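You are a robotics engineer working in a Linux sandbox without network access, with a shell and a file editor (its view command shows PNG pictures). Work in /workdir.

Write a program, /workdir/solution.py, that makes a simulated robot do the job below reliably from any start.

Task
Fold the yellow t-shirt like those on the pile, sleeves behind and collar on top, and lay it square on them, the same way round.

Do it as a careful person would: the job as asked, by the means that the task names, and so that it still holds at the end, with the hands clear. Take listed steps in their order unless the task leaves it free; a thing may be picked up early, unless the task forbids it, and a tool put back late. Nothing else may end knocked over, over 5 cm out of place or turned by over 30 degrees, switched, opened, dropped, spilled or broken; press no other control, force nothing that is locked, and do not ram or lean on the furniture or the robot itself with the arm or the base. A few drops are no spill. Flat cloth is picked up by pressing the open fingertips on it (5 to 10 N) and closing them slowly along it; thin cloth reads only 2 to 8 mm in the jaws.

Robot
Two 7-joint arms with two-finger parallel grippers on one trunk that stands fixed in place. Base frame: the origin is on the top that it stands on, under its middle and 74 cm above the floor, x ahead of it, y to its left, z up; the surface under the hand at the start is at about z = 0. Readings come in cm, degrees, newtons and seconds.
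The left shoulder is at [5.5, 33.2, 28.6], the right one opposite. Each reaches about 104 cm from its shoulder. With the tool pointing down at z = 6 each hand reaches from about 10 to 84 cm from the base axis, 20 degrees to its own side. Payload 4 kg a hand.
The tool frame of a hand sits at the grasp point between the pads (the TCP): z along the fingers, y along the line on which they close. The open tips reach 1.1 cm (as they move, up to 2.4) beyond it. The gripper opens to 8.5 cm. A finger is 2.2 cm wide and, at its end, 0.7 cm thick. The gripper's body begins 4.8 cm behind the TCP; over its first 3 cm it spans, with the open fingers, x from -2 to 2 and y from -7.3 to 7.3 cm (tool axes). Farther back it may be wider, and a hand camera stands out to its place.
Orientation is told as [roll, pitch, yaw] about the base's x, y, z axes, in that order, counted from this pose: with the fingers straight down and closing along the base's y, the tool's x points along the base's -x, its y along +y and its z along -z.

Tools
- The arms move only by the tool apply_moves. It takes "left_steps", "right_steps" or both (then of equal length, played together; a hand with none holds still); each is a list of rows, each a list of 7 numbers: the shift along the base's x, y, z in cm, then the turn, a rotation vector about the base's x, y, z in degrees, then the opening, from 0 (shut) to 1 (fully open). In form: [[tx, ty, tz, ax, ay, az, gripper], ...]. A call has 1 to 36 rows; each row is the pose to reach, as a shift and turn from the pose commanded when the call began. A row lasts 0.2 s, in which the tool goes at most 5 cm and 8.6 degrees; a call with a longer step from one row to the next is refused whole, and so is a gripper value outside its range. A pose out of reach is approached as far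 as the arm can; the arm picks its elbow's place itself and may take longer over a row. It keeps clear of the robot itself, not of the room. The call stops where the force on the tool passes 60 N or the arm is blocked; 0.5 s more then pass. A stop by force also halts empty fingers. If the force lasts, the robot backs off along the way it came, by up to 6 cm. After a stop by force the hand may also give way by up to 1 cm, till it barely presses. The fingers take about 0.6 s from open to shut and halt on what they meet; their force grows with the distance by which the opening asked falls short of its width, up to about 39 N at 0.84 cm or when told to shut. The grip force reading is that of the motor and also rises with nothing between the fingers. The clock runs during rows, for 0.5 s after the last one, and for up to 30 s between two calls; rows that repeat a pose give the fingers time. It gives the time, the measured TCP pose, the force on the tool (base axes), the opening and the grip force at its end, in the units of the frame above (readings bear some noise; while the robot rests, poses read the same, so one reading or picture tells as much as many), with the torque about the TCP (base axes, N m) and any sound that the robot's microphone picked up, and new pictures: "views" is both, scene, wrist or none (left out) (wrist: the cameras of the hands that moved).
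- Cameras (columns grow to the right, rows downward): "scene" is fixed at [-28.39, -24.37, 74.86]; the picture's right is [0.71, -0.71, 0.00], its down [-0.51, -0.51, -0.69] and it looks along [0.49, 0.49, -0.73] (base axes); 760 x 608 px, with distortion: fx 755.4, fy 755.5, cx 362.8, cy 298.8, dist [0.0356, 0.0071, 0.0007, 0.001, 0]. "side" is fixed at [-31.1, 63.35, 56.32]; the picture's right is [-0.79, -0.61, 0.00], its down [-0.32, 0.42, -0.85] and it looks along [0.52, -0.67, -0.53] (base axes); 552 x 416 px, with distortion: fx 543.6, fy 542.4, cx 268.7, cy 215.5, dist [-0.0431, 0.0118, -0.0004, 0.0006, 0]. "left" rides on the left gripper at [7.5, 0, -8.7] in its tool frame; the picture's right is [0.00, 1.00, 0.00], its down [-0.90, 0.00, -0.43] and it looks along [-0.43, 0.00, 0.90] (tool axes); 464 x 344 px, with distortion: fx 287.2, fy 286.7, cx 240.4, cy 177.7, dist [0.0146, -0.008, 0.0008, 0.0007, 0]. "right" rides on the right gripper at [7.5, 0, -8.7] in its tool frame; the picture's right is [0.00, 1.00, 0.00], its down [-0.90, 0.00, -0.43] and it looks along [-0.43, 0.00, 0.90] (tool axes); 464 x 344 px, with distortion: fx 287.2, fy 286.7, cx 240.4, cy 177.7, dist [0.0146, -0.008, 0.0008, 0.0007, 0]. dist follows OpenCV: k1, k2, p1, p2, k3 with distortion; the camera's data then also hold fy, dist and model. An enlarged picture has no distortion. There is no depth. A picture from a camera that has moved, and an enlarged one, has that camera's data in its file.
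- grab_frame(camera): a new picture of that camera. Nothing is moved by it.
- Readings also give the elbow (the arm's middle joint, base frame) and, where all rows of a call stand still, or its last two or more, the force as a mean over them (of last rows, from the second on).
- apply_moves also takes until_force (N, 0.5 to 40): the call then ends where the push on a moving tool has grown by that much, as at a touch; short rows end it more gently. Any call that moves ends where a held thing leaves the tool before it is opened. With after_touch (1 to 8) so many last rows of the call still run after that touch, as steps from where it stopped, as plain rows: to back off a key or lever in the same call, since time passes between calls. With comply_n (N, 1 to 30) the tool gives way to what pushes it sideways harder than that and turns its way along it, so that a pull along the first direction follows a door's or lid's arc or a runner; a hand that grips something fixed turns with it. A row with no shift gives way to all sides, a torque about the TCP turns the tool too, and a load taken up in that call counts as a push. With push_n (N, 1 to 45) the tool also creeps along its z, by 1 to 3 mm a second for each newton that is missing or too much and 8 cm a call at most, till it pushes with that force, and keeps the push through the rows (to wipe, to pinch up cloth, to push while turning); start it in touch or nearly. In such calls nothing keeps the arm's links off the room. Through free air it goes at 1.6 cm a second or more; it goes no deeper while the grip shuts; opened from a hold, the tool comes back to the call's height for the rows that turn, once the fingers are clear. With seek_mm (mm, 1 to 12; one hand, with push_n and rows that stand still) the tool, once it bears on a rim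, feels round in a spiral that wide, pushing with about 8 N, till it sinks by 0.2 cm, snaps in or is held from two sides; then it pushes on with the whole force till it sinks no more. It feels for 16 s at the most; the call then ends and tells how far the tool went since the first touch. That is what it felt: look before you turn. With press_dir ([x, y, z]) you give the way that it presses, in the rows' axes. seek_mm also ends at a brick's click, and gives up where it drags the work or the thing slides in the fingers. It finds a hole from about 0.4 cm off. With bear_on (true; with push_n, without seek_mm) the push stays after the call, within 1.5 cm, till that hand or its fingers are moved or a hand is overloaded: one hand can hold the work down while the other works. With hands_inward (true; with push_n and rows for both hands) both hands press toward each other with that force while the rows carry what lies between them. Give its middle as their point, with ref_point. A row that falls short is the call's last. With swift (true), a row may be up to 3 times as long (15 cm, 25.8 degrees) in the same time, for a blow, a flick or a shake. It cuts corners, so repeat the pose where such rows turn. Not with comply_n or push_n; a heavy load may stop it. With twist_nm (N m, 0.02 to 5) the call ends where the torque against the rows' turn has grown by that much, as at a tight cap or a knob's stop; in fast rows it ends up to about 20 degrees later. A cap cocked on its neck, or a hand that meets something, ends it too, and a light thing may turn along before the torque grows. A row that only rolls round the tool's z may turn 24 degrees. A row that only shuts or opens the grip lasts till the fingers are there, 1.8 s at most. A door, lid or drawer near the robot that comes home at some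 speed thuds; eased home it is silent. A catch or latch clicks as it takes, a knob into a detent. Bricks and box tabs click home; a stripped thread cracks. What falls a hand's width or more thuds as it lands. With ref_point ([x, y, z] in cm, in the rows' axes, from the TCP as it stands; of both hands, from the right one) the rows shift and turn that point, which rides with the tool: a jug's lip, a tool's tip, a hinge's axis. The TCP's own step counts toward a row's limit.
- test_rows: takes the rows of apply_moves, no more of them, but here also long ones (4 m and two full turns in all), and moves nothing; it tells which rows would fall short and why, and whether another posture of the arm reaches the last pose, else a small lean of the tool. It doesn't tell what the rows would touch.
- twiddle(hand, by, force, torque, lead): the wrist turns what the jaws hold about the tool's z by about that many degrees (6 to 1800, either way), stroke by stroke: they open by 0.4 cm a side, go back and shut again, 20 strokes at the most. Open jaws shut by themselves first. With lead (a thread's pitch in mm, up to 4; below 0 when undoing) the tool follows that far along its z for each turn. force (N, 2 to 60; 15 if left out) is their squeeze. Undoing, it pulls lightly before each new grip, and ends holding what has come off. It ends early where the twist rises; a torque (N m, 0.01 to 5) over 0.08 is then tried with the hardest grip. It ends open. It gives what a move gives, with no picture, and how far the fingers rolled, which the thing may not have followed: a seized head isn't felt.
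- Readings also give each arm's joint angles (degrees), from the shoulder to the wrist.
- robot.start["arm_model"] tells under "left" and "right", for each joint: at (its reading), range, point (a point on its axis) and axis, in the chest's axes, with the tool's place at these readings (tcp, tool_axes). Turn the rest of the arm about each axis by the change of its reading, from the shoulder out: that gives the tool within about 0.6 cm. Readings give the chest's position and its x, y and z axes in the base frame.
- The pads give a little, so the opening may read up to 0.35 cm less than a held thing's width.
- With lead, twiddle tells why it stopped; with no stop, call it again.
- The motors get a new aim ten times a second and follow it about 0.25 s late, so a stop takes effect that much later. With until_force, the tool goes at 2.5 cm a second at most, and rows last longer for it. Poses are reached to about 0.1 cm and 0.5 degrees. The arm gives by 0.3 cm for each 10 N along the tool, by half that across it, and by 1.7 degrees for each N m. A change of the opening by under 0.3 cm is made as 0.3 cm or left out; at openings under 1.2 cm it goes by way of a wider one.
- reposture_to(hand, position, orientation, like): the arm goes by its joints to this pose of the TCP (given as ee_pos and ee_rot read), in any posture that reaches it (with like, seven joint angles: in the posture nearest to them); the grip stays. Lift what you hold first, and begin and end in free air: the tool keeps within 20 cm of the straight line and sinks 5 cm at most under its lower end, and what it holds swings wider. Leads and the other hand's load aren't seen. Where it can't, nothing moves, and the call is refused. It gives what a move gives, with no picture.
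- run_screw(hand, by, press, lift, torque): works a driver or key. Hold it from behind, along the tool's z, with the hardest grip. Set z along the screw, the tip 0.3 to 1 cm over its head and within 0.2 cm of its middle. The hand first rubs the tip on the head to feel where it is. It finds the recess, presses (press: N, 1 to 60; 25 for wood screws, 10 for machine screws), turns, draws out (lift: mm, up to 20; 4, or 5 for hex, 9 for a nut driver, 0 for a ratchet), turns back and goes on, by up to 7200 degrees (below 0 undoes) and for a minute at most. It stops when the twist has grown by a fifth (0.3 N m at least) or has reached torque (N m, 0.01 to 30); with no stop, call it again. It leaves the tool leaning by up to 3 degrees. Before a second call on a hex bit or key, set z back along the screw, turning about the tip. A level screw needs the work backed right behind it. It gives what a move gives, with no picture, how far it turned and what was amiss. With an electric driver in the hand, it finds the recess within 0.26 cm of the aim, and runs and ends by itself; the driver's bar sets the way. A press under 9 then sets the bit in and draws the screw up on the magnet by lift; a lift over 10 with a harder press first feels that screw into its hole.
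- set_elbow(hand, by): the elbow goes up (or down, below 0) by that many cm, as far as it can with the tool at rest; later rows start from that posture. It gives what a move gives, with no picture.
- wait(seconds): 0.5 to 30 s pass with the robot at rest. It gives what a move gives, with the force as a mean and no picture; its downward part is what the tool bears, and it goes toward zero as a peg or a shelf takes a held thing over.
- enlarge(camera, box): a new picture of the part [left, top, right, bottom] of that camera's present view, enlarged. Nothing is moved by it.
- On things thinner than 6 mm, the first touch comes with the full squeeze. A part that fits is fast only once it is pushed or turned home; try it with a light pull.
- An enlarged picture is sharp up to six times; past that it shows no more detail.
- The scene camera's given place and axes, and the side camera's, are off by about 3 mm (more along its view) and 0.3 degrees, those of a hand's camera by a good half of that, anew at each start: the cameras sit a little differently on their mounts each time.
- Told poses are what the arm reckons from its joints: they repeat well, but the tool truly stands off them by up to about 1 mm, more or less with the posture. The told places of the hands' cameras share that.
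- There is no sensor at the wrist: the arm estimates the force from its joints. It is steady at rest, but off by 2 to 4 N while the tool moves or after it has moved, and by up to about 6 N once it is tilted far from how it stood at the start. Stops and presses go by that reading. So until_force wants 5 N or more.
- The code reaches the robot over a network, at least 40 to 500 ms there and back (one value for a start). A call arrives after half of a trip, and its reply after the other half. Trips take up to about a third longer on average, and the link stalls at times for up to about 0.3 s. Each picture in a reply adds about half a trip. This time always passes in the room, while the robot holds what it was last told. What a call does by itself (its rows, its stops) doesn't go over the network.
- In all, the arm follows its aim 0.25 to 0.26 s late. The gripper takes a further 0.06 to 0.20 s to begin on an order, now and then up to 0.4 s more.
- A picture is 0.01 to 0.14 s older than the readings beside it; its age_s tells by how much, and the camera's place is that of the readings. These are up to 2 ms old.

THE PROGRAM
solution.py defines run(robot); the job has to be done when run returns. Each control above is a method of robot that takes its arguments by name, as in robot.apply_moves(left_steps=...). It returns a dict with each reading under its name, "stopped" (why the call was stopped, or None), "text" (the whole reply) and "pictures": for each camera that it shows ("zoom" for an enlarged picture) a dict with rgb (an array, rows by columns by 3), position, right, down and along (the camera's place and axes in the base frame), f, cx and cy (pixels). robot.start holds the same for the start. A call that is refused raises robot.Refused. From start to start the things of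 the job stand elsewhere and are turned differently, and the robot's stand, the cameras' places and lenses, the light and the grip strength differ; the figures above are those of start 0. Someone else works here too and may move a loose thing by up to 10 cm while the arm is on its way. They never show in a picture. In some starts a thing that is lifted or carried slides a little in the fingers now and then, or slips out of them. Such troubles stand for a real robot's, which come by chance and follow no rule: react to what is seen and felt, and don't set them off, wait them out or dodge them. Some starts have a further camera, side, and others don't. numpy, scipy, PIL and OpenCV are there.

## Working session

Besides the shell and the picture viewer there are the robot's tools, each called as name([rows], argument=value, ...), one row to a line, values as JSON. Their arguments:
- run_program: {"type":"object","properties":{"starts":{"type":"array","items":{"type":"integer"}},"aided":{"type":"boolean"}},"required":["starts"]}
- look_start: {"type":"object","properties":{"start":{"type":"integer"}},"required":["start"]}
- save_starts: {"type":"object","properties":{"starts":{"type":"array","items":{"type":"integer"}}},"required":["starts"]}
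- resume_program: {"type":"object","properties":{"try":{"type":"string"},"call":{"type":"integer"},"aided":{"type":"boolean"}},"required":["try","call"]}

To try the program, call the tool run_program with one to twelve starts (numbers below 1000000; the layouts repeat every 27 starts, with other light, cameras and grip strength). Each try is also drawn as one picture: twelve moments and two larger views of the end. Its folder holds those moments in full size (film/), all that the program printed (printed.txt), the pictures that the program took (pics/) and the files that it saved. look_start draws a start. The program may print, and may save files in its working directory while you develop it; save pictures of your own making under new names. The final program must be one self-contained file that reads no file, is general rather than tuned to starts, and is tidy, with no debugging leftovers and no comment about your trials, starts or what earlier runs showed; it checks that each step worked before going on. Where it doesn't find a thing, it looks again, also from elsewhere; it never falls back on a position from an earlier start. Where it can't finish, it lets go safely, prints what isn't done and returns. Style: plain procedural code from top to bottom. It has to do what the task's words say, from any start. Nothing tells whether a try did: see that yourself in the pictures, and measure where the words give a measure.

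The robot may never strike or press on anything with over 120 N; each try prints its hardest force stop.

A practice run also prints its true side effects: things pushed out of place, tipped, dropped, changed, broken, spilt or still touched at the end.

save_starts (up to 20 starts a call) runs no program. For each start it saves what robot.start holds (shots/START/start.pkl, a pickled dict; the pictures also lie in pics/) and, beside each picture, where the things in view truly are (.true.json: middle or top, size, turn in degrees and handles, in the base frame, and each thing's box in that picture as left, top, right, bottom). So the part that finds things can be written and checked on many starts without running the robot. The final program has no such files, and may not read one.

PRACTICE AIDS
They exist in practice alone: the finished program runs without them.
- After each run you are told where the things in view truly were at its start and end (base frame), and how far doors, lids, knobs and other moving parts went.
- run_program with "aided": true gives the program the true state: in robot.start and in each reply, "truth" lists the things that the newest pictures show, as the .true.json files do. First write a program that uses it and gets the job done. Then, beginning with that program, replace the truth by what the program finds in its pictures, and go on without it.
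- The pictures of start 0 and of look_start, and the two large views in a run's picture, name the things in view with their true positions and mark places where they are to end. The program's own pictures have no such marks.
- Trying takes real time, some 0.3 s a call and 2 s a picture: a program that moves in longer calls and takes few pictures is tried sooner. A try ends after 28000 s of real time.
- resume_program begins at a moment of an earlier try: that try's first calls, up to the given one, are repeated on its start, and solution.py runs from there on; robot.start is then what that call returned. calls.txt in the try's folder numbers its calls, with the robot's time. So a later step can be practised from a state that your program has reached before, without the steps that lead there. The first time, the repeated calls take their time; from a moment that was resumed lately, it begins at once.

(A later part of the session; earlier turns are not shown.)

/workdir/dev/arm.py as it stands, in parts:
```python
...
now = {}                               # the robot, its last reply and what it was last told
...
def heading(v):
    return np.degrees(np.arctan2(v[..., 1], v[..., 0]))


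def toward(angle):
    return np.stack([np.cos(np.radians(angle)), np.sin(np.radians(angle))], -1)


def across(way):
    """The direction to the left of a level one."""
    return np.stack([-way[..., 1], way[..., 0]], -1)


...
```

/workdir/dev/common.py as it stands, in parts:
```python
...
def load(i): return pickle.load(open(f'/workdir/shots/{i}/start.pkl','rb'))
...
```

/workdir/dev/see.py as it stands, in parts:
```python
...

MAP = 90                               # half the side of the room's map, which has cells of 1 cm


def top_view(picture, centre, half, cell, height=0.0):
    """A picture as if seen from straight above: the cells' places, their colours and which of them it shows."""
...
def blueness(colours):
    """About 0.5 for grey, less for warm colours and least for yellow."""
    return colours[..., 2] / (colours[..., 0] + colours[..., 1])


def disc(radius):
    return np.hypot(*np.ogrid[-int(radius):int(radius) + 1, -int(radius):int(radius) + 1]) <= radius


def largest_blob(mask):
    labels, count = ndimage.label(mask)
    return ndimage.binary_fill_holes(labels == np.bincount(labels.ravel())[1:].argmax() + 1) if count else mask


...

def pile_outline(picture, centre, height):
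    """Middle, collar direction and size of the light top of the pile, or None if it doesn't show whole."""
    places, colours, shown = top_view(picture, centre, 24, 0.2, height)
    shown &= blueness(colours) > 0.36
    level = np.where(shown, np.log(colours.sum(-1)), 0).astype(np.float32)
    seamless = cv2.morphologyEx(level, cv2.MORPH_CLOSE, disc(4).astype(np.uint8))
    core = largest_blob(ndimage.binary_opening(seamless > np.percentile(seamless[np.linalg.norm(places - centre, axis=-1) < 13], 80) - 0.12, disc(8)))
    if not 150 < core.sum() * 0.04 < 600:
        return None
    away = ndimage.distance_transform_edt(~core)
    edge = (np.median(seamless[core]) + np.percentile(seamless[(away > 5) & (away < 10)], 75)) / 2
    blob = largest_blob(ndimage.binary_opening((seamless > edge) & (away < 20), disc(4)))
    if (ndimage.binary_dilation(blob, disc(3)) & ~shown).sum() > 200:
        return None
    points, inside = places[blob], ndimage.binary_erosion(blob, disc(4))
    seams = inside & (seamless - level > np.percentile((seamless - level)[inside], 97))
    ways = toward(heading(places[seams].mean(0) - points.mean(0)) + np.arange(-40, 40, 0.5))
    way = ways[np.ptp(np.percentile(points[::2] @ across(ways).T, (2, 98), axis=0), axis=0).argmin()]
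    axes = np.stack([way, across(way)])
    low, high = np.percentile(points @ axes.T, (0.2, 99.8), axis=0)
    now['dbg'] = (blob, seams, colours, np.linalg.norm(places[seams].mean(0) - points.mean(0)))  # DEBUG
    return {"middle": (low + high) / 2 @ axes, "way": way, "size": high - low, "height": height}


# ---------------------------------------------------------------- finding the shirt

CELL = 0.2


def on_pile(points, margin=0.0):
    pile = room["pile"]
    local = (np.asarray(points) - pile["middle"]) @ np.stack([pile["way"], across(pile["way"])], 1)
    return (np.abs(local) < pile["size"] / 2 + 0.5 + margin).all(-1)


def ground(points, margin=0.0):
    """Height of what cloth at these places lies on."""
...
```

```bash
cd /workdir; cat dev/acts.py; cat dev/story.py; cat dev/fake.py; cat /tmp/tf3.py
```

```text
import os
from arm import *
def arc(p,q,hgt,z0=0.1,z1=1,n=6):
    t=np.linspace(0,np.pi,n+1); return at_height(np.array(p)+(np.array(q)-p)*((1-np.cos(t))/2)[:,None],z0+(z1-z0)*t/np.pi+hgt*np.sin(t))
def setup(robot):
    now['robot']=robot; now['reply']=robot.start; read_arms(robot.start); note('start')
    return int(os.getcwd().split('start')[-1].split('_')[0])
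def approach(plan):
    goals={h:p['joints'] for h,p in plan.items()}
    if len(plan)==1:
        (h,p),=plan.items(); goals[OTHER[h]]=out_of_the_way(OTHER[h],p['bodies'])
    if not take_postures(goals): raise Trouble('no way')
def carry(tag,grips,opening=0.4,speed=3.5,pics=None,swift=0):
    cost,plan=plan_grips(grips); note('=== '+tag,[],round(cost,1),{h:(np.round(p['path'][0],1).tolist(),np.round(p['tools'][0][:,2],2).tolist(),round(heading(p['tools'][0][:,1])-p['closing'])%180) for h,p in (plan or {}).items()})
    if cost>=NEVER: raise Trouble('infeasible '+tag)
    approach(plan)
    move({h:[fingertips_at(p['path'][0]+z*UP,p['tools'][0],opening) for z in (3,1.2,0)] for h,p in plan.items()},speed=2.5)
    move({h:[(aim_now(h)[0]+0.08*UP,aim_now(h)[1],0)] for h in plan},views='wrist' if pics else 'none')
    legs={h:[fingertips_at(t,R,0) for t,R in zip(p['path'][1:],p['tools'][1:])] for h,p in plan.items()}
    if swift: move({h:l[:swift]+[l[swift-1]] for h,l in legs.items()},speed=14.5,swift=True)
    k=swift; n=len(next(iter(legs.values())))
    while k<n and not move({h:l[k:] for h,l in legs.items()},speed=speed,views=pics or 'none'):
        d=sum(np.linalg.norm([g[0]-aim_now(h)[0] for g in l],axis=1) for h,l in legs.items()); k+=int(d[k:].argmin())+1
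    release(plan)
def release(plan):
    legs={}
    for h,p in plan.items():
        t,R=aim_now(h); w=np.array(p.get('wipe',(0,0,0.3)),float); g=p.get('open',0.4)
        legs[h]=[(t,R,g),(t+w*[0.6,0.6,0.2],R,g),(t+w,R,g),(t+w+2*UP,R,g),(t+w+(HOVER+3.5-min((t+w)[2],6))*UP,R,1)]
    move(legs,speed=3)
def slide(p,q):
    cost,plan=plan_grips([dict(path=np.array([(*p,1.5),(*q,1.5)]),closing=heading(np.subtract(q,p))+90,fussy=0.5)]); (h,g),=plan.items()
    approach(plan)
    move({h:[fingertips_at((*p,5),g['tools'][0],0.6)]})
    move({h:[fingertips_at((*p,0),g['tools'][0],0.6)]},speed=1,until_force=5)
    t,R=aim_now(h); e=t+np.r_[np.subtract(q,p),0]
    move({h:[(e,R,0.6),(e+8*UP,R,0.6)]},speed=3)
def frame():
    c=np.array(now['Y']['own_corners'])[:,:2]; N=np.array(now['Y']['neck'][:2]); Hm=(c[0]+c[1])/2
    a=unit(N-Hm); b=np.array([-a[1],a[0]])
    return c,N,Hm,a,b
def look(o,a,s0=-2,s1=40,w=24,dist=50):
    b=np.array([-a[1],a[0]])
    return look_at(at_height([o+s*a+t*b for s in np.linspace(s0,s1,4) for t in np.linspace(-w,w,4)],0),dist)
def yellow_points(pic,z=0.8):
    f=cv2.GaussianBlur(pic['rgb'],(0,0),0.8).astype(float); m=(f[...,2]<0.25*(f[...,0]+f[...,1]))&(f[...,0]>1.05*f[...,1])&(f[...,0]>40)
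    g=np.arange(-80,80,0.25); X,Y=np.meshgrid(g,g,indexing='ij'); uv=project(pic,np.stack([X,Y,0*X+z],-1))[0].astype(np.float32)
    o=cv2.remap(m.astype(np.uint8),uv[...,0],uv[...,1],cv2.INTER_NEAREST); L,n=ndimage.label(o); o=L==np.bincount(L.ravel())[1:].argmax()+1
    return np.c_[X[o],Y[o]]
def lay_grips(o,a,k):
    b=np.array([-a[1],a[0]]); P=lambda s,t,z: (*(o+s*a+t*b),z)
    return [dict(path=np.array([(*p,0.1),(*((p+P(4,m*18,0)[:2])/2),20),P(4,m*22,33),P(3,m*22,27),P(14,m*22,13),P(28,m*22,1.6)]),closing=cl,fussy=2) for p,m,cl in((k[0],1,0),(k[1],-1,-30))]
def stage1(o,a):
    slide((16,15),(36,13))
    k=np.array(now['Y']['own_corners'])[:,:2]
    carry('lay',lay_grips(o,a,[k[2]+[0,-0.3],k[3]+[-1.5,0.3]])); look(o,a,0,30)
def hem_grips(hem,a,F,th,r,drag,inset=2.0):
    G=[]; Hm=hem.mean(0)
    for p in [k+inset*unit(Hm-k) for k in hem]:
        p=p+0.6*a; r0=F-2.0; f=p+(F-0.6)*a
        up=[(*(f-a*np.cos(np.radians(t))*(r0+(r-r0)*min(1,t/60))),np.sin(np.radians(t))*(r0+(r-r0)*min(1,t/60))) for t in np.linspace(0,th,6)[1:]]
        dn=[(*(f-a*3),r*0.88),(*(f-a*(F*0.62+drag*0.2)),r*0.6),(*(p-a*(drag*0.45-1.5)),5),(*(p-a*(drag-1.5)),0.8)]
        G.append(dict(path=np.array([(*p,0.1)]+up+dn),closing=heading(a),wipe=(*(-a*1.0),0.5)))
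    return G
def hem_turn(th,r,drag,swift=0):
    c,N,Hm,a,b=frame(); a=unit(np.array([[0,-1],[1,0]])@(c[0]-c[1])); a*=np.sign(a@(N-Hm)); F=((c[2]+c[3])/2-Hm)@a
    carry('hem',hem_grips(c[:2],a,F,th,r,drag),opening=0.35,swift=5*swift); look(Hm-drag*a,a)
def side_grips(o,a,b,hem,tip,width,deep=0.7,wipe=3.5,hk=0.8,inset=1.8,skew=0):
    G=[]
    ph,cl,off={0:(hem+inset*a-deep*b,b,1.5),45:(hem+1.3*a-1.3*b,b-a,1.0),90:(hem+0.7*a-1.4*b,a,0.8)}[skew]
    for p,z,cl,off in ((tip-0.7*b-1.8*a,1.4,b,1.5),(ph,0.9,cl,off)):
        t=(p-o)@b; land=width+0.7-(t-off); rho=(t-land)/2
        G.append(dict(path=arc(p,p-b*(t-land),hk*rho+0.3,z1=z),closing=heading(cl),wipe=(*(-b*wipe),0.7)))
    return G
def side(o,a,m,width,single=0,**k):
    c=frame()[0]; b=m*np.array([-a[1],a[0]]); hem=c[:2][np.argmax(c[:2]@b)]; tip=c[2:][np.argmax(c[2:]@b)]
    G=side_grips(o,a,b,hem,tip,width,**k)
    if not single: return carry('side',G,opening=0.35)
    carry('sleeve',G[:1],opening=0.35)
    c=frame()[0]; hem=c[:2][np.argmax(c[:2]@b)]
    carry('corner',side_grips(o,a,b,hem,tip,width,**k)[1:],opening=0.35)
def half_grips(o,a,kind,L,t=6.2,wipe=3.5,hk=14):
    b=np.array([-a[1],a[0]])
    if kind=='H1': return [dict(path=arc(o+1.0*a+k*b,o+(L-4.2)*a+k*b,hk,z0=0.2,z1=1.6),closing=heading(a),wipe=(*(a*wipe),0.7)) for k in(-t,t)]
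    if kind=='H2': return [dict(path=arc(o+(L-1.5)*a+k*b,o+1.4*a+k*b,hk,z0=0.2,z1=1.6),closing=heading(a),wipe=(*(-a*wipe),0.7)) for k in(-t,t)]
    if kind=='H3': return [dict(path=arc(o+1.0*a,o+(L-4.2)*a,hk,z1=1.6),closing=heading(a),wipe=(*(a*wipe),0.7))]
    if kind=='H4': return [dict(path=arc(o+1.4*a,o+(L-4.0)*a,hk,z1=1.6),closing=heading(b),wipe=(*(a*wipe),0.7),open=0.9)]
def strip_frame(pts,a):
    best=min(np.arange(-15,15.1,1),key=lambda d:np.std(pts@toward(heading(a)+90+d))); a=toward(heading(a)+best); b=np.array([-a[1],a[0]])
    t0=np.mean(pts@b); s=(pts@a)[np.abs(pts@b-t0)<7]; s0,s1=np.percentile(s,[0.7,99.9]); note('strip',[],round(s1-s0,1),np.ptp(np.percentile(pts@b,[2,98])).round(1))
    return s0*a+t0*b,a,s1-s0
def transfer(pts,d,flip,two=False,pile=None):
    """d: from the fold edge toward the collar edge"""
    b=np.array([-d[1],d[0]]); t=pts@b; t0=(np.percentile(t,2)+np.percentile(t,98))/2; s0=np.percentile((pts@d)[np.abs(t-t0)<5],0.5)
    pc=np.array(now['Wh']['centre'][:2]); pa=toward(now['Wh']['yaw']+90); G=[]
    e=-pa if flip else pa; spin=wrapped(heading(e)-heading(d)); eb=np.array([-e[1],e[0]])
    for k in ((-6.3,6.3) if two else (0,)):
        p=(s0+1.0)*d+(t0+k)*b; Q=lambda s,z:(*(pc+s*pa+k*eb),z)
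        path=[(*p,0.35),(*(p+5*d),11),(*(p+15*d),20),(*(p+16*d),27)]; top=np.array(Q(12,27))
        path+=[np.array(path[-1])+(top-path[-1])*f for f in (0.25,0.5,0.75,1)]+[Q(11,22),Q(6,20),Q(0,16),Q(-5,11),Q(-8.7,5.2)]
        G.append(dict(path=np.array(path),closing=heading(d),open=0.5,spin=spin*np.array([0,0,0,0,.25,.5,.75,1,1,1,1,1,1])))
    carry('transfer',G,opening=0.5,pics='both'); look(pc,pa,-13,13,13,36)

def half2(pts,a,short=4.2,deep=1.0,inset=2.2,hk=14,wipe=3.5,z0=0.15):
    o,a,L=strip_frame(pts,a); b=np.array([-a[1],a[0]]); s=(pts-o)@a; t=(pts-o)@b
    lo,hi=np.percentile(t[(s>0.5)&(s<3)],[1,99]); mid=np.mean(np.percentile(t[(s>L-12)&(s<L-4)],[1,99])); G=[]
    w=max((hi-lo)/2-inset,6)
    for m in(-1,1):
        k=(lo+hi)/2+m*w; s0=np.percentile(s[np.abs(t-k)<1],0.3)
        G.append(dict(path=arc(o+(s0+deep)*a+k*b,o+(L-short)*a+(mid+m*(w+0.2))*b,hk,z0=z0,z1=1.6),closing=heading(a),wipe=(*(a*wipe),0.7)))
    carry('half',G,opening=0.4); return o+L*a+mid*b,a
def slide_stack(p,q,cl,force=5,opening=1.0):
    cost,plan=plan_grips([dict(path=np.array([(*p,1.5),(*q,1.5)]),closing=cl,fussy=8)]); (h,g),=plan.items(); note('=== slide')
    approach(plan)
    move({h:[fingertips_at((*p,4),g['tools'][0],opening)]})
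    move({h:[fingertips_at((*p,0),g['tools'][0],opening)]},speed=1,until_force=force)
    t,R=aim_now(h); e=t+np.r_[np.subtract(q,p),0]
    move({h:[(e,R,opening),(e+9*UP,R,opening)]},speed=2)
def transfer2(pts,d,inset=2.2,deep=1.0,wipe=3,wz=0.3,over=1.0,stretch=0.2,zend=5.4,opening=0.5,two=True,end=-8.3):
    b=np.array([-d[1],d[0]]); t=pts@b; s=pts@d; s0=np.percentile(s,1); lo,hi=np.percentile(t[(s>s0+1)&(s<s0+5)],[1,99]); w=max((hi-lo)/2-inset,6)
    pc=np.array(now['Wh']['centre'][:2]); pa=toward(now['Wh']['yaw']+90); G=[]
    spin=wrapped(heading(-pa)-heading(d)); edge=np.percentile(s[np.abs(t-(lo+hi)/2)<7],0.5)*d+(lo+hi)/2*b
    for m in((-1,1) if two else (0,)):
        k=(lo+hi)/2+m*w; p=(np.percentile(s[np.abs(t-k)<1],0.3)+deep)*d+k*b
        side_=lambda f:m*(w+stretch)*toward(heading(b)+spin*f)
        Q=lambda s,z:(*(pc+s*pa+side_(1)),z)
        path=[(*p,0.3),(*(p+5*d),11),(*(p+13*d),19),(*(edge+16*d+side_(0)),27)]
        path+=[(*((edge+16*d)*(1-f)+f*(pc+(10+over)*pa)+side_(f)),27) for f in(0.25,0.5,0.75,1)]+[Q(10+over-1,22.5),Q(6,20),Q(0,16),Q(-5,11),Q(end,zend)]
        G.append(dict(path=np.array(path),closing=heading(d),open=0.4,wipe=(*(-pa*wipe),wz),spin=spin*np.array([0,0,0,0,.25,.5,.75,1,1,1,1,1,1])))
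    if two and plan_grips(G)[0]>=NEVER: return transfer2(pts,d,inset,deep,wipe,wz,over,stretch,zend,opening,False,end)
    carry('transfer',G,opening=opening); look(pc,pa,-13,13,13,36)
def guarded(f):
    try: f()
    except Exception:
        import traceback; note('CRASH',[],traceback.format_exc()[-500:])
import sys,glob,re; sys.path.insert(0,'/workdir/dev')
from common import *
# each look of a run, as a top view centred on the yellow:  runprefix slice size(cm) px per_row [starts]
sel=eval('np.s_['+sys.argv[2]+']'); S=float(sys.argv[3]); px=int(sys.argv[4]); per=int(sys.argv[5]); rows=[]
ds=sorted(glob.glob('/workdir/runs/'+sys.argv[1]+'_start*'),key=lambda d:int(re.findall(r'start(\d+)',d)[0]))
if sys.argv[6:]: ds=[d for d in ds if re.findall(r'start(\d+)',d)[0] in sys.argv[6:]]
for d in ds:
    r=[]
    for f in sorted(glob.glob(d+'/pics/*_left.png')+glob.glob(d+'/pics/*_right.png')):
        p=loadpic(f); k=int(f.split('/')[-1][:3])
        if p['position'][2]>27 and k and not glob.glob(f[:f.rindex('_')]+'_scene.png'): r.append((p,k))
    o=[]
    for p,k in (r[sel] if isinstance(sel,slice) else [r[i] for i in np.atleast_1d(sel) if -len(r)<=i<len(r)]):
        g=ortho(p,-80,80,-80,80,0.5,2).astype(float); m=(g[...,2]<0.25*(g[...,0]+g[...,1]))&(g[...,0]>1.05*g[...,1])&(g[...,0]>40)
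        i,j=np.nonzero(m); c=80-0.5*np.array([np.percentile(i,[1,99]).mean(),np.percentile(j,[1,99]).mean()]) if len(i) else p['position'][:2]
        v=cv2.resize(ortho(p,c[0]-S/2,c[0]+S/2,c[1]-S/2,c[1]+S/2,S/px,2),(px,px)); v=np.clip(v*(185/max(1,np.percentile(v.max(2),95))),0,255).astype(np.uint8)
        cv2.putText(v,d.split('start')[-1]+' '+str(k),(3,14),0,0.5,(255,0,0),1); o.append(v)
    rows.append(o)
n=max(map(len,rows)); z=np.zeros((px,px,3),np.uint8); rows=[np.hstack(r+[z]*(n-len(r))) for r in rows]
while len(rows)%per: rows.append(0*rows[0])
cv2.imwrite('/workdir/dev/v.png',np.vstack([np.hstack(rows[k:k+per]) for k in range(0,len(rows),per)])[...,::-1])
# kinematic stand-in for the robot, to catch bugs before a run
import sys,os,copy; sys.path.insert(0,'/workdir/dev')
import numpy as np, common, kin
from scipy.spatial.transform import Rotation as Rot
class Fake:
    class Refused(Exception): pass
    def __init__(s,i):
        s.start=common.load(i); s.start['truth']=list(common.truth(i).values()); s.r=dict(s.start); s.q={h:np.array(s.r[h+'_joint angles']) for h in('left','right')}
    def rep(s,dt):
        s.r=dict(s.r); s.r['t']=round(s.r['t']+dt,1)
        for h,q in s.q.items():
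            p,R,_,_=kin.fk(h,q); s.r[h+'_ee_pos']=np.round(p,2).tolist(); s.r[h+'_ee_rot']=np.round(Rot.from_matrix(R@kin.R0).as_euler('xyz',degrees=True),1).tolist(); s.r[h+'_joint angles']=np.round(q,1).tolist()
        return s.r
    def reposture_to(s,hand,position,orientation,like):
        s.q[hand]=np.array(like); return s.rep(2)
    def apply_moves(s,**k):
        for h in s.q:
            if h+'_steps' in k:
                rows=np.array(k[h+'_steps']); assert len(rows)<=36; d=np.diff(np.r_[np.zeros((1,7)),rows],axis=0); assert np.linalg.norm(d[:,:3],axis=1).max()<=5
                p,R,_,_=kin.fk(h,s.q[h])
                for r in rows: s.q[h],e=kin.ik(h,s.q[h],p+r[:3],Rot.from_rotvec(r[3:6],degrees=True).as_matrix()@R)
        return s.rep(0.5+0.2*len(rows))
    def grab_frame(s,camera): return s.r
import sys,time,os; sys.path.insert(0,'/workdir/dev'); sys.path.insert(0,'/workdir')
from fake import *; import solution,arm
for i in map(int,sys.argv[1:]):
    os.makedirs(f'/tmp/f_start{i}',exist_ok=True); os.chdir(f'/tmp/f_start{i}'); open('log.txt','w'); arm.now.clear(); arm.room.clear()
    solution.run(Fake(i)); print(i,[l.strip()[:60] for l in open('log.txt') if 'look' in l or 'FAIL' in l or 'gap' in l or 'CRASH' in l or 'Error' in l])
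```

```bash
cd /workdir; cat /tmp/m3.py; cat /tmp/m2.py; cat dev/common.py; cat dev/t8.py; ls runs | wc -l; ls runs | tail -14
```

```text
import sys,glob,pickle,re,os; sys.path.insert(0,'/workdir/dev'); os.chdir('/tmp')
from see import *; from fake import Fake; from walls import *
ims=[]; I2=[]
for d in sorted(glob.glob('/workdir/runs/013_*')):
    s=int(d.split('start')[1]); P,Q,Y,W=pickle.load(open(d+'/views.pkl','rb')); rb=Fake(s%27); now['robot']=rb; now['reply']=rb.start; read_arms(rb.start)
    H=[p for p in P if p['rgb'].shape[0]==344][2:]
    room['walls']=(toward(WALL[s%27][0])[None],np.array([WALL[s%27][1]])); ye,li=map_table(H)
    pl=pile_outline(Q[1],peak_of(li),3.2); b,se,co,off=now['dbg']
    e=pl['middle']-W['centre'][:2]
    print(s,(e@pl['way']).round(1),(e@across(pl['way'])).round(1),round(wrapped(heading(pl['way'])-W['yaw']-90),1),pl['size'].round(1),off.round(1),W['size'])
    im=np.clip(co,0,255).astype(np.uint8); im[b&~ndimage.binary_erosion(b)]=(255,0,0); im[se]=(0,0,255); ims.append(im[45:195,45:195])
    room['pile']=dict(pl,top=4.1); sh=shirt_in(Q[0],peak_of(ye),1.5); o=evenly(sh['outline']); c=o.mean(0)
    im=np.zeros((300,300,3),np.uint8); px=lambda p:((p-c)[...,::-1]*-10+150).astype(np.int32); cv2.polylines(im,[px(o)],True,(255,255,0))
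    for k,p in enumerate(Y['own_corners'][2:]+[Y['neck']]): cv2.putText(im,str(k+3),px(np.array(p[:2])).tolist(),0,0.45,(255,0,0),1)
    I2.append(im); pickle.dump((sh['outline'],Y),open(f'/tmp/heap{s}.pkl','wb'))
cv2.imwrite('/workdir/dev/v.png',np.vstack([np.hstack(ims)]+[np.hstack(I2[k:k+6]) for k in (0,6)])[...,::-1])
import sys,glob,pickle,re,os; sys.path.insert(0,'/workdir/dev'); os.chdir('/tmp')
from see import *; from fake import Fake; from walls import *
ims=[]
for d in sorted(glob.glob('/workdir/runs/013_*')):
    s=int(d.split('start')[1]); P,Q,Y,W=pickle.load(open(d+'/views.pkl','rb')); rb=Fake(s%27); now['robot']=rb; now['reply']=rb.start; read_arms(rb.start)
    H=[p for p in P if p['rgb'].shape[0]==344][2:]
    w=find_wall(P); dbg=np.round(now['dbg']); w2=find_wall(H)
    room['walls']=(w[0][None],np.array([w[1]])); ye,li=map_table(H)
    pl=pile_outline(Q[1],peak_of(li),3.5)
    print(s,'wall',round(heading(w[0]))%360,w[1],WALL[s%27],dbg,w2 and w2[1],'heap',(peak_of(ye)-Y['centre'][:2]).round(),ye.max().round(2),'pile',(peak_of(li)-W['centre'][:2]).round(),li.max().round(2),pl and ((pl['middle']-W['centre'][:2]).round(1),round(wrapped(heading(pl['way'])-W['yaw']-90),1),pl['size'].round(1)))
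    im=np.dstack([np.clip(room['free']*30,0,90)+ye/ye.max()*160,np.clip(room['free']*30,0,90)+li/li.max()*160,np.clip(room['free']*30,0,90)+0*ye]).astype(np.uint8)[::-1,::-1].copy(); cv2.putText(im,str(s),(3,14),0,0.5,(255,0,0),1); ims.append(im)
cv2.imwrite('/workdir/dev/v.png',np.vstack([np.hstack(ims[k:k+6]) for k in range(0,len(ims),6)])[...,::-1])
import pickle, json, glob, numpy as np, cv2
def load(i): return pickle.load(open(f'/workdir/shots/{i}/start.pkl','rb'))
def truth(i):
    T={}
    for f in glob.glob(f'/workdir/shots/{i}/pics/*.true.json'):
        for t in json.load(open(f))['things']: T[t['name']]=t
    return T
def project(p, P):
    P=np.asarray(P,float); d=P-np.asarray(p['position'])
    z=d@np.asarray(p['along']); x=d@np.asarray(p['right'])/z; y=d@np.asarray(p['down'])/z
    k=p.get('dist')
    if k is not None:
        k1,k2,p1,p2,k3=k; r2=x*x+y*y; f=1+k1*r2+k2*r2*r2+k3*r2**3
        x,y=x*f+2*p1*x*y+p2*(r2+2*x*x), y*f+p1*(r2+2*y*y)+2*p2*x*y
        z=np.where(r2>2,-1,z)
    return np.stack([p['f']*x+p['cx'],p.get('fy',p['f'])*y+p['cy']],-1), z
def ortho(p,x0,x1,y0,y1,res=0.25,z=0):
    xs=np.arange(x1,x0,-res); ys=np.arange(y1,y0,-res)
    X,Y=np.meshgrid(xs,ys,indexing='ij')
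    uv,d=project(p,np.stack([X,Y,np.full_like(X,z)],-1))
    uv[d<=0]=-10
    return cv2.remap(p['rgb'],uv[...,0].astype(np.float32),uv[...,1].astype(np.float32),cv2.INTER_LINEAR)
def loadpic(path):
    p=json.load(open(path.replace('.png','.json')))
    p['rgb']=cv2.imread(path)[...,::-1].copy()
    for k in ('position','right','down','along'): p[k]=np.array(p[k])
    return p
import sys,time,os,pickle; sys.path.insert(0,'/workdir/dev'); os.chdir('/tmp')
from arm import *; import common
class Fake:
    def __init__(s,i): s.start=common.load(i)
ST={'A':(0,45,44,37,(24.2,-2.7,-53)),'B':(2,45,44,65,(41.9,-21.6,-34)),'C':(5,0,59,39.5,(29.8,-20.4,-63)),'D':(18,180,50,39,(-21,28,90))}
def arc(p,q,hgt,z0=0.1,z1=1,n=3):
    t=np.linspace(0,np.pi,n+1); return at_height(np.array(p)+(np.array(q)-p)*((1-np.cos(t))/2)[:,None],z0+(z1-z0)*t/np.pi+hgt*np.sin(t))
def actions(c,al):
    a=toward(al); b=toward(al+90); P=lambda s,t: c+(s-19.25)*a+t*b
    L=lambda pts: np.array([(*P(s,t),z) for s,t,z in pts])
    A={}
    A['lay']=[dict(path=L([(14,m*12,0.1),(11,m*16,20),(10,m*22,32),(20,m*22,13),(34,m*22,1.5)]),closing=al,fussy=0) for m in(1,-1)]
    A['hem']=[dict(path=L([(11,m*12,0.1),(20,m*12,19),(37,m*12,24),(15,m*12,14),(1.5,m*12,1)]),closing=al,fussy=8) for m in(1,-1)]
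    for m in (1,-1): A['side%d'%m]=[dict(path=arc(P(1.8,m*14),P(1.8,m*4.5),4),closing=al+90),dict(path=arc(P(26,m*21),P(26,-m*2),10),closing=al+90)]
    A['half']=[dict(path=arc(P(1.0,m*6.5),P(34,m*6.5),14),closing=al) for m in(1,-1)]
    return A
def fits(c,al,st):
    i,wh,D,e,pile=st; a=toward(al); b=toward(al+90); n=toward(wh); u=toward(wh-90)
    s,t=np.meshgrid(np.linspace(0,36,13),np.linspace(-14.6,14.6,11)); pts=np.r_[np.c_[s.ravel(),t.ravel()],[(28,22),(28,-22),(22,18),(22,-18),(38,5),(38,-5)]]
    Q=c+(pts[:,:1]-19.25)*a+pts[:,1:]*b; U=Q@u-e; V=Q@n-D
    ok=(V<-1)&(U<0)&(((V>-71)&(U>-90))|((V>-53)&(U>-160)))
    for x,y,r in((0,0,6),(6,33,5),(6,-33,5)): ok&=np.hypot(Q[:,0]-x,Q[:,1]-y)>r
    d=Q-pile[:2]; off=(np.abs(d@toward(pile[2]))>10)|(np.abs(d@toward(pile[2]+90))>11); ok&=off|(np.abs(pts[:,1])>10)
    return ok.all(),int((~off).sum())
if __name__=='__main__':
  for k in sys.argv[1]:
    st=ST[k]; rb=Fake(st[0]); now['robot']=rb; now['reply']=rb.start; read_arms(rb.start); room['wall']=(toward(st[1]),st[2])
    C=[(np.array([x,y],float),al) for x in range(-60,61,3) for y in range(-60,61,3) for al in range(0,360,15) if max(np.hypot(x-6,y-33),np.hypot(x-6,y+33))<80 and fits(np.array([x,y]),al,st)[0]]
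    print(k,len(C),flush=True); res=[]
    rng=np.random.default_rng(0); t0=time.time()
    for j in rng.permutation(len(C)):
        c,al=C[j]; A=actions(c,al); r={}
        for name in A: r[name]=round(float(plan_grips(A[name])[0]),1)
        res.append((c,al,fits(c,al,st)[1],r))
        if time.time()-t0>float(sys.argv[2]): break
    pickle.dump(res,open(f'/tmp/map{k}.pkl','wb')); print(len(res),'tested')
86
012_start59
012_start86
013_start27
013_start28
013_start29
013_start30
013_start31
013_start34
013_start39
013_start45
013_start47
013_start49
013_start50
013_start52
```

```bash
cd /workdir; OMP_NUM_THREADS=1 python - <<'E'
import sys,glob,pickle,re; sys.path.insert(0,'dev')
from see import *
ims=[]
for d in sorted(glob.glob('runs/013_start*'),key=lambda d:int(d.split('start')[-1])):
    P,Q,Y,W=pickle.load(open(d+'/views.pkl','rb'))
    c=np.array(W['centre'][:2]); pl,col,sh=top_view(Q[1],c,15,0.1,3.6)
    v=col[::-1,::-1]; v=np.clip((v/np.percentile(v,97)-0.35)/0.65*255,0,255).astype(np.uint8).copy()
    cv2.putText(v,d.split('start')[-1]+' %.0f'%(W['yaw']+90),(3,14),0,0.5,(255,0,0),1); ims.append(v)
cv2.imwrite('dev/v.png',np.vstack([np.hstack(ims[i:i+4]) for i in (0,4,8)])[...,::-1])
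print(W); print(Y)
E
```

```text
{'name': 'folded white t-shirt', 'centre': [30.9, -21.8, 3.0], 'size': [18.0, 19.9, 2.0], 'yaw': -51.0, 'tilt': 0, 'foot_top_z': [2.0, 4.1]}
{'name': 'yellow t-shirt', 'centre': [14.9, 12.3, 2.3], 'corners': [[4.6, 5.4, 1.4], [19.8, 2.0, 2.3], [25.4, 10.8, 0.2], [11.7, 24.0, 0.5]], 'top_z': 6.0, 'own_corners': [[5.9, 11.0, 0.2], [12.5, 4.6, 1.5], [19.8, 3.1, 1.1], [12.1, 22.7, 0.1]], 'lies_open': 0.24, 'neck': [25.4, 8.2, 1.4]}
```

View /workdir/dev/v.png

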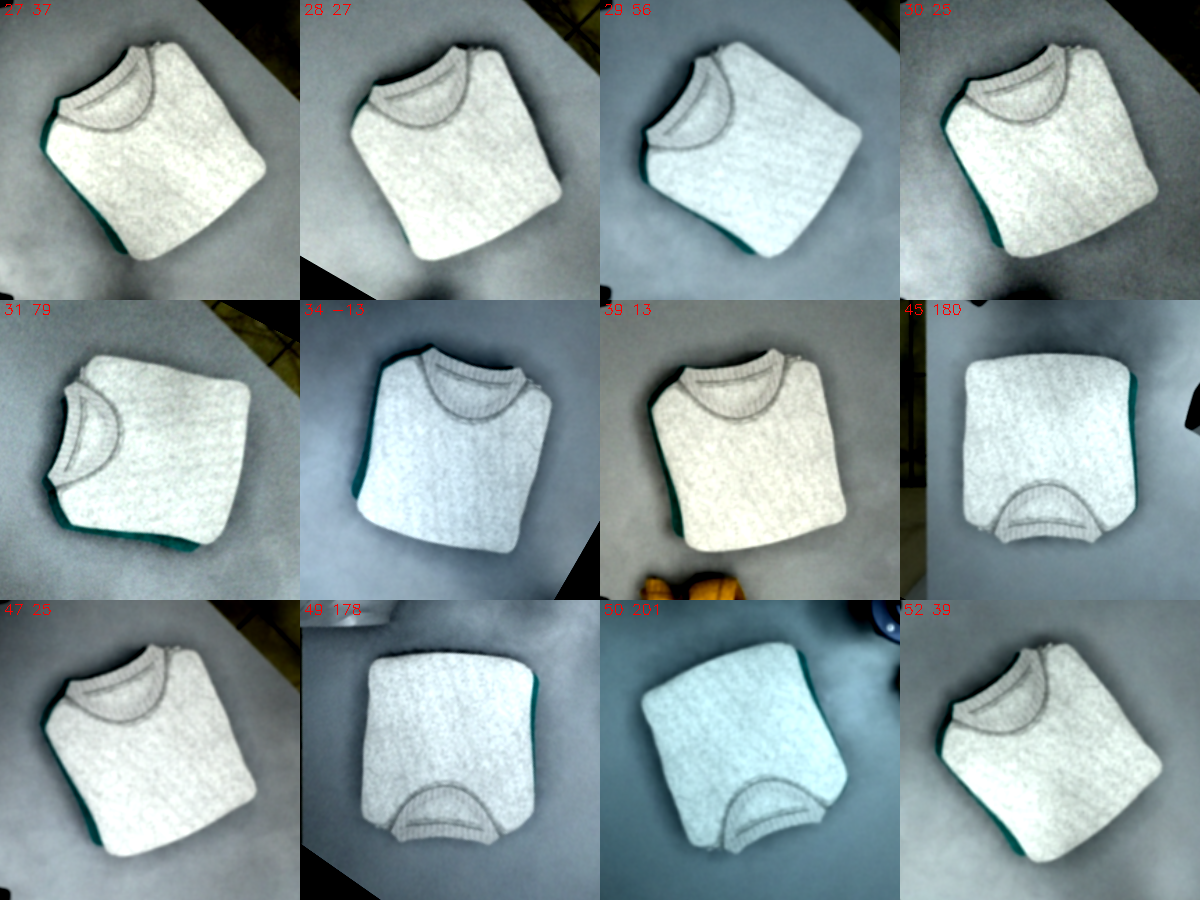

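```bash
cd /workdir; python - <<'E'
s=open('dev/see.py').read()
a=s.index('def pile_outline'); b=s.index('# ---------------------------------------------------------------- finding the shirt')
s=s[:a]+'''def pile_outline(picture, centre, height):
    """Middle, collar direction and size of the light top of the pile, or None if it doesn't show whole."""
    places, colours, shown = top_view(picture, centre, 26, CELL, height)
    shown &= blueness(colours) > 0.36
    level = np.log(colours.sum(-1)).astype(np.float32)
    seamless = cv2.morphologyEx(level, cv2.MORPH_CLOSE, disc(4).astype(np.uint8))
    near = shown & (np.linalg.norm(places - centre, axis=-1) < 13)
    if near.sum() * CELL ** 2 < 300:
        return None
    core = largest_blob(ndimage.binary_opening(shown & (seamless > np.percentile(seamless[near], 80) - 0.12), disc(8)))
    if not 150 < core.sum() * CELL ** 2 < 600:
        return None
    hull = cv2.fillConvexPoly(np.zeros(core.shape, np.uint8), cv2.convexHull(np.argwhere(core)[:, ::-1]), 1) > 0
    rays = places[hull].mean(0) + np.arange(0, 20, 0.1)[:, None, None] * toward(np.arange(0, 360, 1.5))
    cells = np.moveaxis(rays - places[0, 0], -1, 0) / CELL
    beyond, fall, seen = (ndimage.map_coordinates(chart.astype(float), cells, order=1) for chart in
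                          (ndimage.distance_transform_edt(~hull) - ndimage.distance_transform_edt(hull), np.exp(seamless), shown))
    fall = -ndimage.gaussian_filter(fall, (1.5, 1), order=(1, 0), mode=("nearest", "wrap")) * (beyond > -4) * (beyond < 12)
    edge = ndimage.median_filter(fall.argmax(0), 5, mode="wrap"), np.arange(fall.shape[1])
    if (np.roll(seen, -3, 0)[edge] < 0.5).sum() > 12:
        return None
    blob = cv2.fillPoly(np.zeros(core.shape, np.uint8), [cells[(slice(None), *edge)][::-1].T.round().astype(np.int32)], 1) > 0
    points, inside = places[blob], ndimage.binary_erosion(blob, disc(4))
    seams = inside & (seamless - level > np.percentile((seamless - level)[inside], 97))
    collar = np.median(places[seams], axis=0) - points.mean(0)
    ways = toward(heading(collar) + np.arange(-35, 35, 0.5))
    way = ways[np.ptp(np.percentile(points[::2] @ across(ways).T, (1, 99), axis=0), axis=0).argmin()]
    axes = np.stack([way, across(way)])
    low, high = np.percentile(rays[edge] @ axes.T, (2, 98), axis=0)
    now['dbg'] = (blob, seams, colours, np.linalg.norm(collar))  # DEBUG
    if np.linalg.norm(collar) < 3:
        return None
    return {"middle": (low + high) / 2 @ axes, "way": way, "size": high - low, "height": height}


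'''+s[b:]
s=s.replace("CELL = 0.2\n\n\n","").replace("which has cells of 1 cm\n","which has cells of 1 cm\nCELL = 0.2                             # side of a cell in close views\n")
open('dev/see.py','w').write(s)
E
OMP_NUM_THREADS=1 python /tmp/m3.py
```

```text
27 -0.4 -0.3 0.8 [18.6 17.1] 5.7 [18.0, 19.9, 2.0]
28 -0.6 -0.2 -1.5 [18.8 17. ] 6.0 [18.0, 19.9, 2.0]
29 -0.2 -0.0 -0.6 [18.4 16.9] 5.8 [18.0, 19.9, 2.0]
30 -0.2 -0.2 0.9 [18.8 17.2] 5.9 [18.0, 19.9, 2.0]
31 -0.2 -0.1 1.1 [18.7 17.3] 6.1 [18.0, 19.9, 2.0]
34 -0.1 -0.5 0.3 [18.7 17.2] 6.4 [18.0, 19.9, 2.0]
39 -0.3 -0.0 -0.4 [18.8 17.2] 6.2 [18.0, 19.9, 2.0]
45 -0.2 -0.2 0.8 [18.9 17.2] 6.4 [18.0, 19.9, 2.0]
47 -0.2 -0.1 1.0 [18.5 17.1] 6.1 [18.0, 19.9, 2.0]
49 -0.1 -0.0 -0.6 [18.8 17.3] 6.1 [18.0, 19.9, 2.0]
50 -0.3 -0.4 0.2 [18.8 17.2] 6.1 [18.0, 19.9, 2.0]
52 -0.2 0.1 1.7 [18.6 17. ] 5.8 [18.0, 19.9, 2.0]
```

View /workdir/dev/v.png

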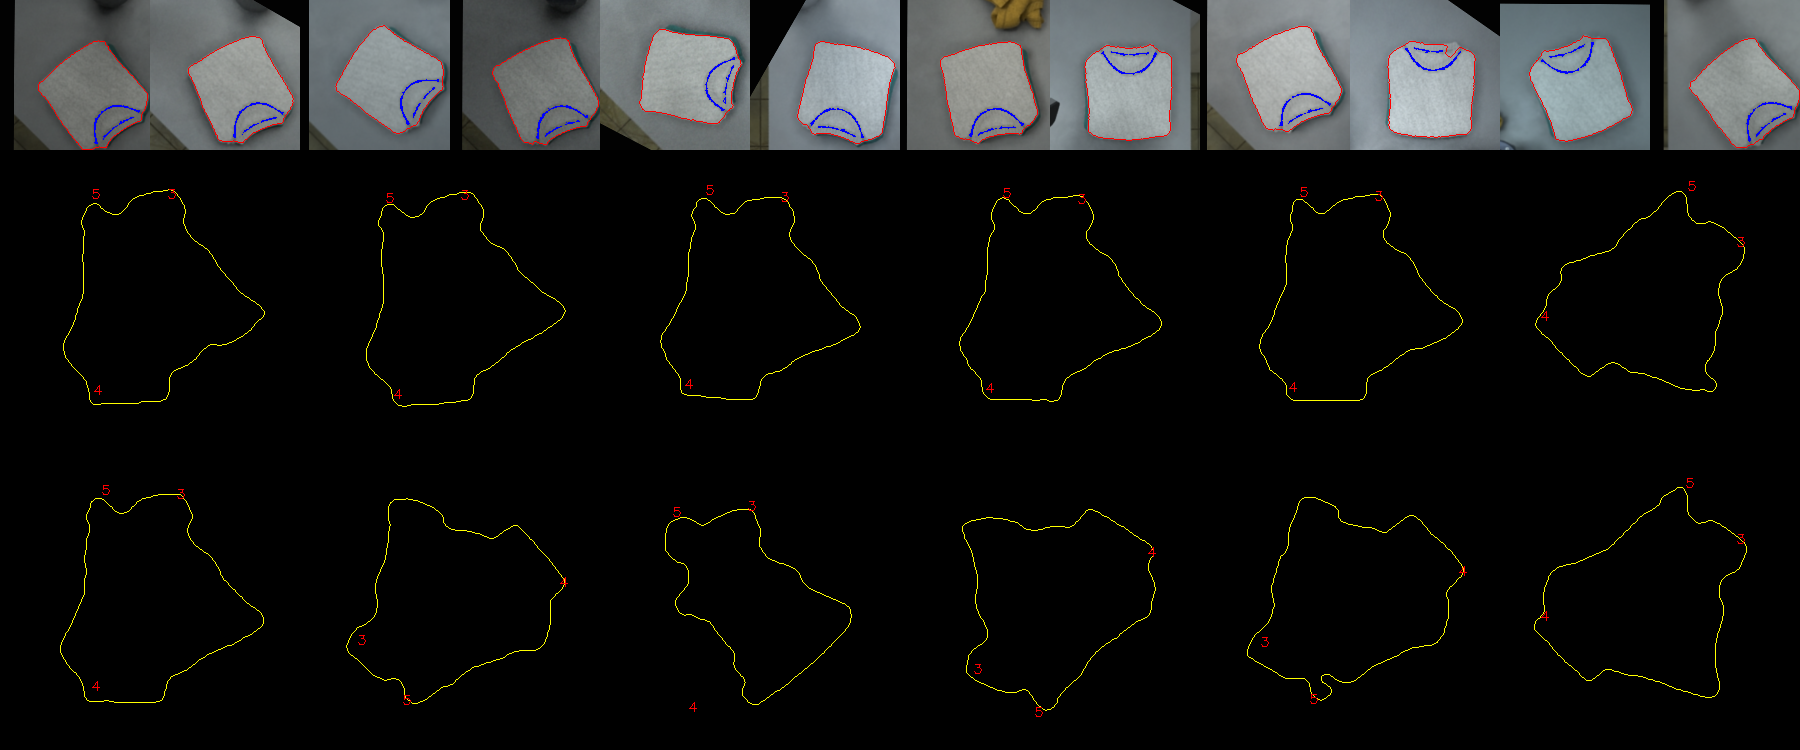

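```bash
cd /workdir; OMP_NUM_THREADS=1 python - <<'E'
import sys,glob,pickle,re; sys.path.insert(0,'dev')
from see import *
ims=[]
for s in (27,34,39,45,49,50):
    P,Q,Y,W=pickle.load(open(f'runs/013_start{s}/views.pkl','rb'))
    c=np.array(Y['centre'][:2]); pl,col,sh=top_view(Q[0],c,16,0.08,1.0)
    v=col[::-1,::-1]; v=np.clip((v/np.percentile(v.max(2),97))*245,0,255).astype(np.uint8).copy()
    px=lambda p:((np.array(p[:2])-c)[::-1]/-0.08+200).astype(int).tolist()
    for k,p in enumerate(Y['own_corners']+[Y['neck']]): cv2.circle(v,px(p),3,(255,0,0),-1); cv2.putText(v,'%d z%.1f'%(k+1,p[2]),px(p),0,0.45,(0,0,255),1)
    cv2.circle(v,px(Q[0]['position']),5,(0,255,0),2)
    cv2.putText(v,str(s)+' %.0f'%Q[0]['position'][2],(3,14),0,0.5,(255,0,0),1); ims.append(v)
cv2.imwrite('dev/v.png',np.vstack([np.hstack(ims[i:i+3]) for i in (0,3)])[...,::-1])
E
```

```text
(no output)
```

View /workdir/dev/v.png

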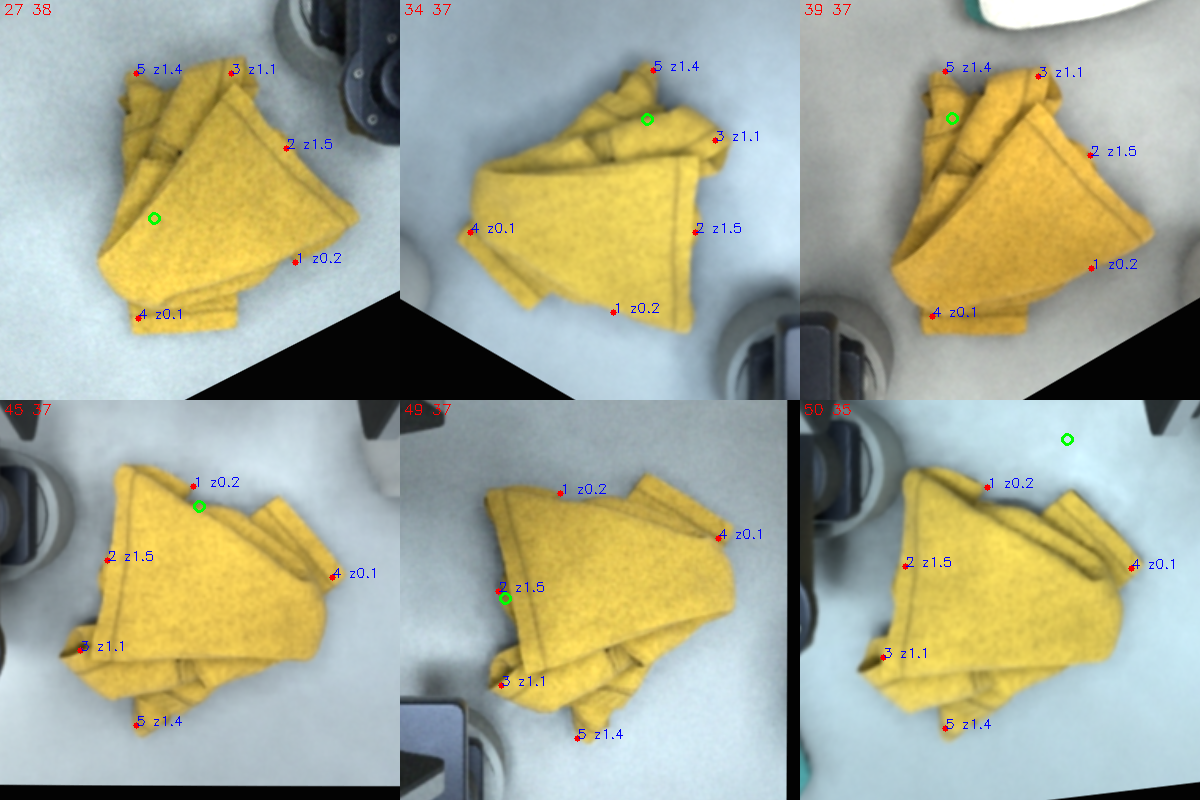

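```bash
cd /workdir; ls runs | grep 012; OMP_NUM_THREADS=1 python dev/story.py 012 : 60 230 1 5 32 59 86 113; grep -A400 '=== lay' runs/012_start5/log.txt | grep -E '===|own' | cut -c1-220 | head -60
```

```text
012_start113
012_start140
012_start167
012_start194
012_start221
012_start248
012_start275
012_start302
012_start32
012_start5
012_start59
012_start86
[115s t=8.9] === lay 6.0 {'right': ([38.2, 4.4, 0.1], [0.0, 0.0, -1.0], 0), 'left': ([28.4, 24.9, 0.1], [-0.3, -0.17, -0.94], 150)} 
     own [[22.7, 12.6, 0.2], [30.4, 6.8, 0.6], [38.1, 4.6, 0.4], [30.1, 24.5, 0.0]] neck [43.5, 10.1, 1.5] open 0.24 top 4.8
     own [[22.5, 12.6, 0.2], [30.4, 7.4, 0.9], [38.2, 4.9, 0.6], [29.5, 25.4, 0.0]] neck [43.4, 10.7, 1.8] open 0.24 top 4.9
     own [[36.0, 28.5, 0.2], [37.3, -0.2, 0.4], [12.3, -8.5, 2.1], [13.3, 35.3, 0.5]] neck [21.5, 12.9, 0.6] open 0.68 top 3.7
     own [[36.0, 28.5, 0.2], [37.3, -0.2, 0.4], [12.5, -8.5, 0.7], [14.2, 35.2, 0.4]] neck [21.6, 12.9, 0.6] open 0.69 top 2.6
[285s t=38.5] === hem 5.6 {'left': ([35.5, 26.5, 0.1], [-0.01, 0.17, -0.98], 0), 'right': ([36.6, 1.8, 0.1], [0.0, 0.0, -1.0], 0)} 
     own [[36.6, 28.7, 0.2], [37.0, -0.1, 0.2], [12.5, -8.5, 0.7], [14.3, 35.2, 0.4]] neck [21.6, 12.9, 0.6] open 0.69 top 2.6
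     own [[35.4, 28.7, 0.7], [37.4, -0.1, 0.9], [13.0, -8.6, 0.6], [14.6, 34.9, 0.4]] neck [22.3, 12.7, 0.6] open 0.67 top 2.6
     own [[46.0, 29.2, 0.6], [47.8, 0.2, 1.3], [22.9, -7.6, 0.8], [18.7, 35.0, 1.0]] neck [13.7, 11.9, 0.2] open 0.87 top 2.6
     own [[46.9, 29.2, 0.2], [49.0, 0.2, 0.9], [22.9, -7.6, 0.8], [18.7, 35.0, 1.0]] neck [13.7, 11.9, 0.2] open 0.9 top 2.6
[460s t=76.8] === side 1.7 {'right': ([24.6, -6.8, 0.1], [0.0, 0.0, -1.0], 0), 'left': ([47.1, 0.8, 0.1], [0.0, 0.0, -1.0], 0)} 
     own [[46.9, 29.2, 0.2], [49.2, 1.1, 1.5], [23.1, -7.5, 0.7], [18.7, 35.0, 1.0]] neck [13.7, 11.9, 0.2] open 0.9 top 2.7
     own [[48.0, 28.1, 0.2], [49.5, 0.8, 1.0], [23.3, -6.7, 1.5], [19.9, 34.8, 1.0]] neck [13.8, 11.7, 0.2] open 0.91 top 2.7
     own [[48.0, 28.1, 0.2], [48.6, 8.8, 1.7], [21.7, 12.6, 2.6], [19.9, 34.7, 1.0]] neck [13.7, 11.7, 0.2] open 0.76 top 3.5
     own [[48.2, 28.0, 0.2], [48.3, 11.0, 1.8], [21.2, 13.5, 1.8], [20.1, 34.7, 1.0]] neck [13.7, 11.7, 0.2] open 0.76 top 3.4
[577s t=107.1] === side 6.9 {'right': ([22.0, 34.1, 0.1], [-0.17, -0.01, -0.98], 0), 'left': ([46.5, 27.2, 0.1], [0.17, 0.01, -0.98], 0)} 
     own [[48.1, 28.0, 0.3], [48.3, 11.1, 1.8], [21.2, 13.5, 1.8], [20.2, 34.6, 1.0]] neck [13.7, 11.7, 0.2] open 0.76 top 3.4
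     own [[48.1, 28.3, 0.9], [48.3, 11.7, 1.7], [21.5, 14.0, 1.8], [20.1, 34.7, 1.2]] neck [14.0, 12.4, 0.2] open 0.75 top 3.4
     own [[48.4, 22.9, 1.6], [48.3, 11.7, 1.7], [21.5, 13.8, 1.2], [22.3, 11.3, 2.3]] neck [13.8, 12.1, 0.2] open 0.56 top 4.6
     own [[49.1, 20.6, 2.2], [48.0, 11.5, 1.7], [22.2, 11.0, 1.6], [22.4, 9.2, 3.3]] neck [13.7, 12.0, 0.2] open 0.57 top 4.0
[710s t=138.0] === half 6.6 {'left': ([48.5, 21.4, 0.2], [0.02, -0.17, -0.98], 0), 'right': ([48.3, 8.9, 0.2], [-0.02, 0.17, -0.98], 0)} 
     own [[48.5, 20.7, 2.3], [48.0, 11.6, 1.7], [22.2, 11.0, 1.6], [22.4, 9.2, 3.2]] neck [13.7, 12.0, 0.2] open 0.57 top 4.0
     own [[48.5, 20.9, 2.2], [48.6, 11.2, 2.5], [23.2, 11.6, 1.6], [23.4, 9.7, 3.2]] neck [14.6, 12.5, 0.2] open 0.55 top 4.1
     own [[17.7, 17.0, 3.4], [17.0, 6.6, 3.6], [22.8, 11.5, 1.3], [22.6, 9.5, 2.6]] neck [14.5, 12.6, 0.2] open 0.28 top 4.1
     own [[10.6, 16.1, 0.2], [15.1, 6.0, 0.2], [22.4, 12.0, 1.2], [22.8, 10.2, 2.7]] neck [14.0, 11.8, 0.2] open 0.3 top 4.0
[921s t=180.6] === transfer 8.0 {'left': ([27.7, 21.5, 0.3], [-0.02, 0.17, -0.98], 0), 'right': ([31.5, 7.5, 0.3], [-0.02, 0.17, -0.98], 0)} 
     own [[10.7, 16.2, 0.2], [15.7, 5.6, 0.2], [22.6, 12.0, 1.3], [23.1, 10.2, 2.6]] neck [14.1, 11.8, 0.2] open 0.3 top 3.8
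     own [[11.9, 16.4, 0.2], [17.4, 5.6, 0.3], [23.4, 12.1, 1.3], [24.2, 10.4, 2.6]] neck [15.1, 12.0, 0.2] open 0.28 top 4.0
     own [[28.3, -12.5, 5.0], [34.6, -25.5, 4.4], [32.3, -22.0, 4.5], [29.6, -21.9, 4.6]] neck [35.4, -14.9, 4.2] open 0.31 top 8.1
     own [[27.5, -12.5, 5.0], [34.3, -25.4, 4.3], [32.0, -22.0, 4.4], [29.4, -21.8, 4.6]] neck [34.6, -14.7, 4.2] open 0.34 top 7.4
```

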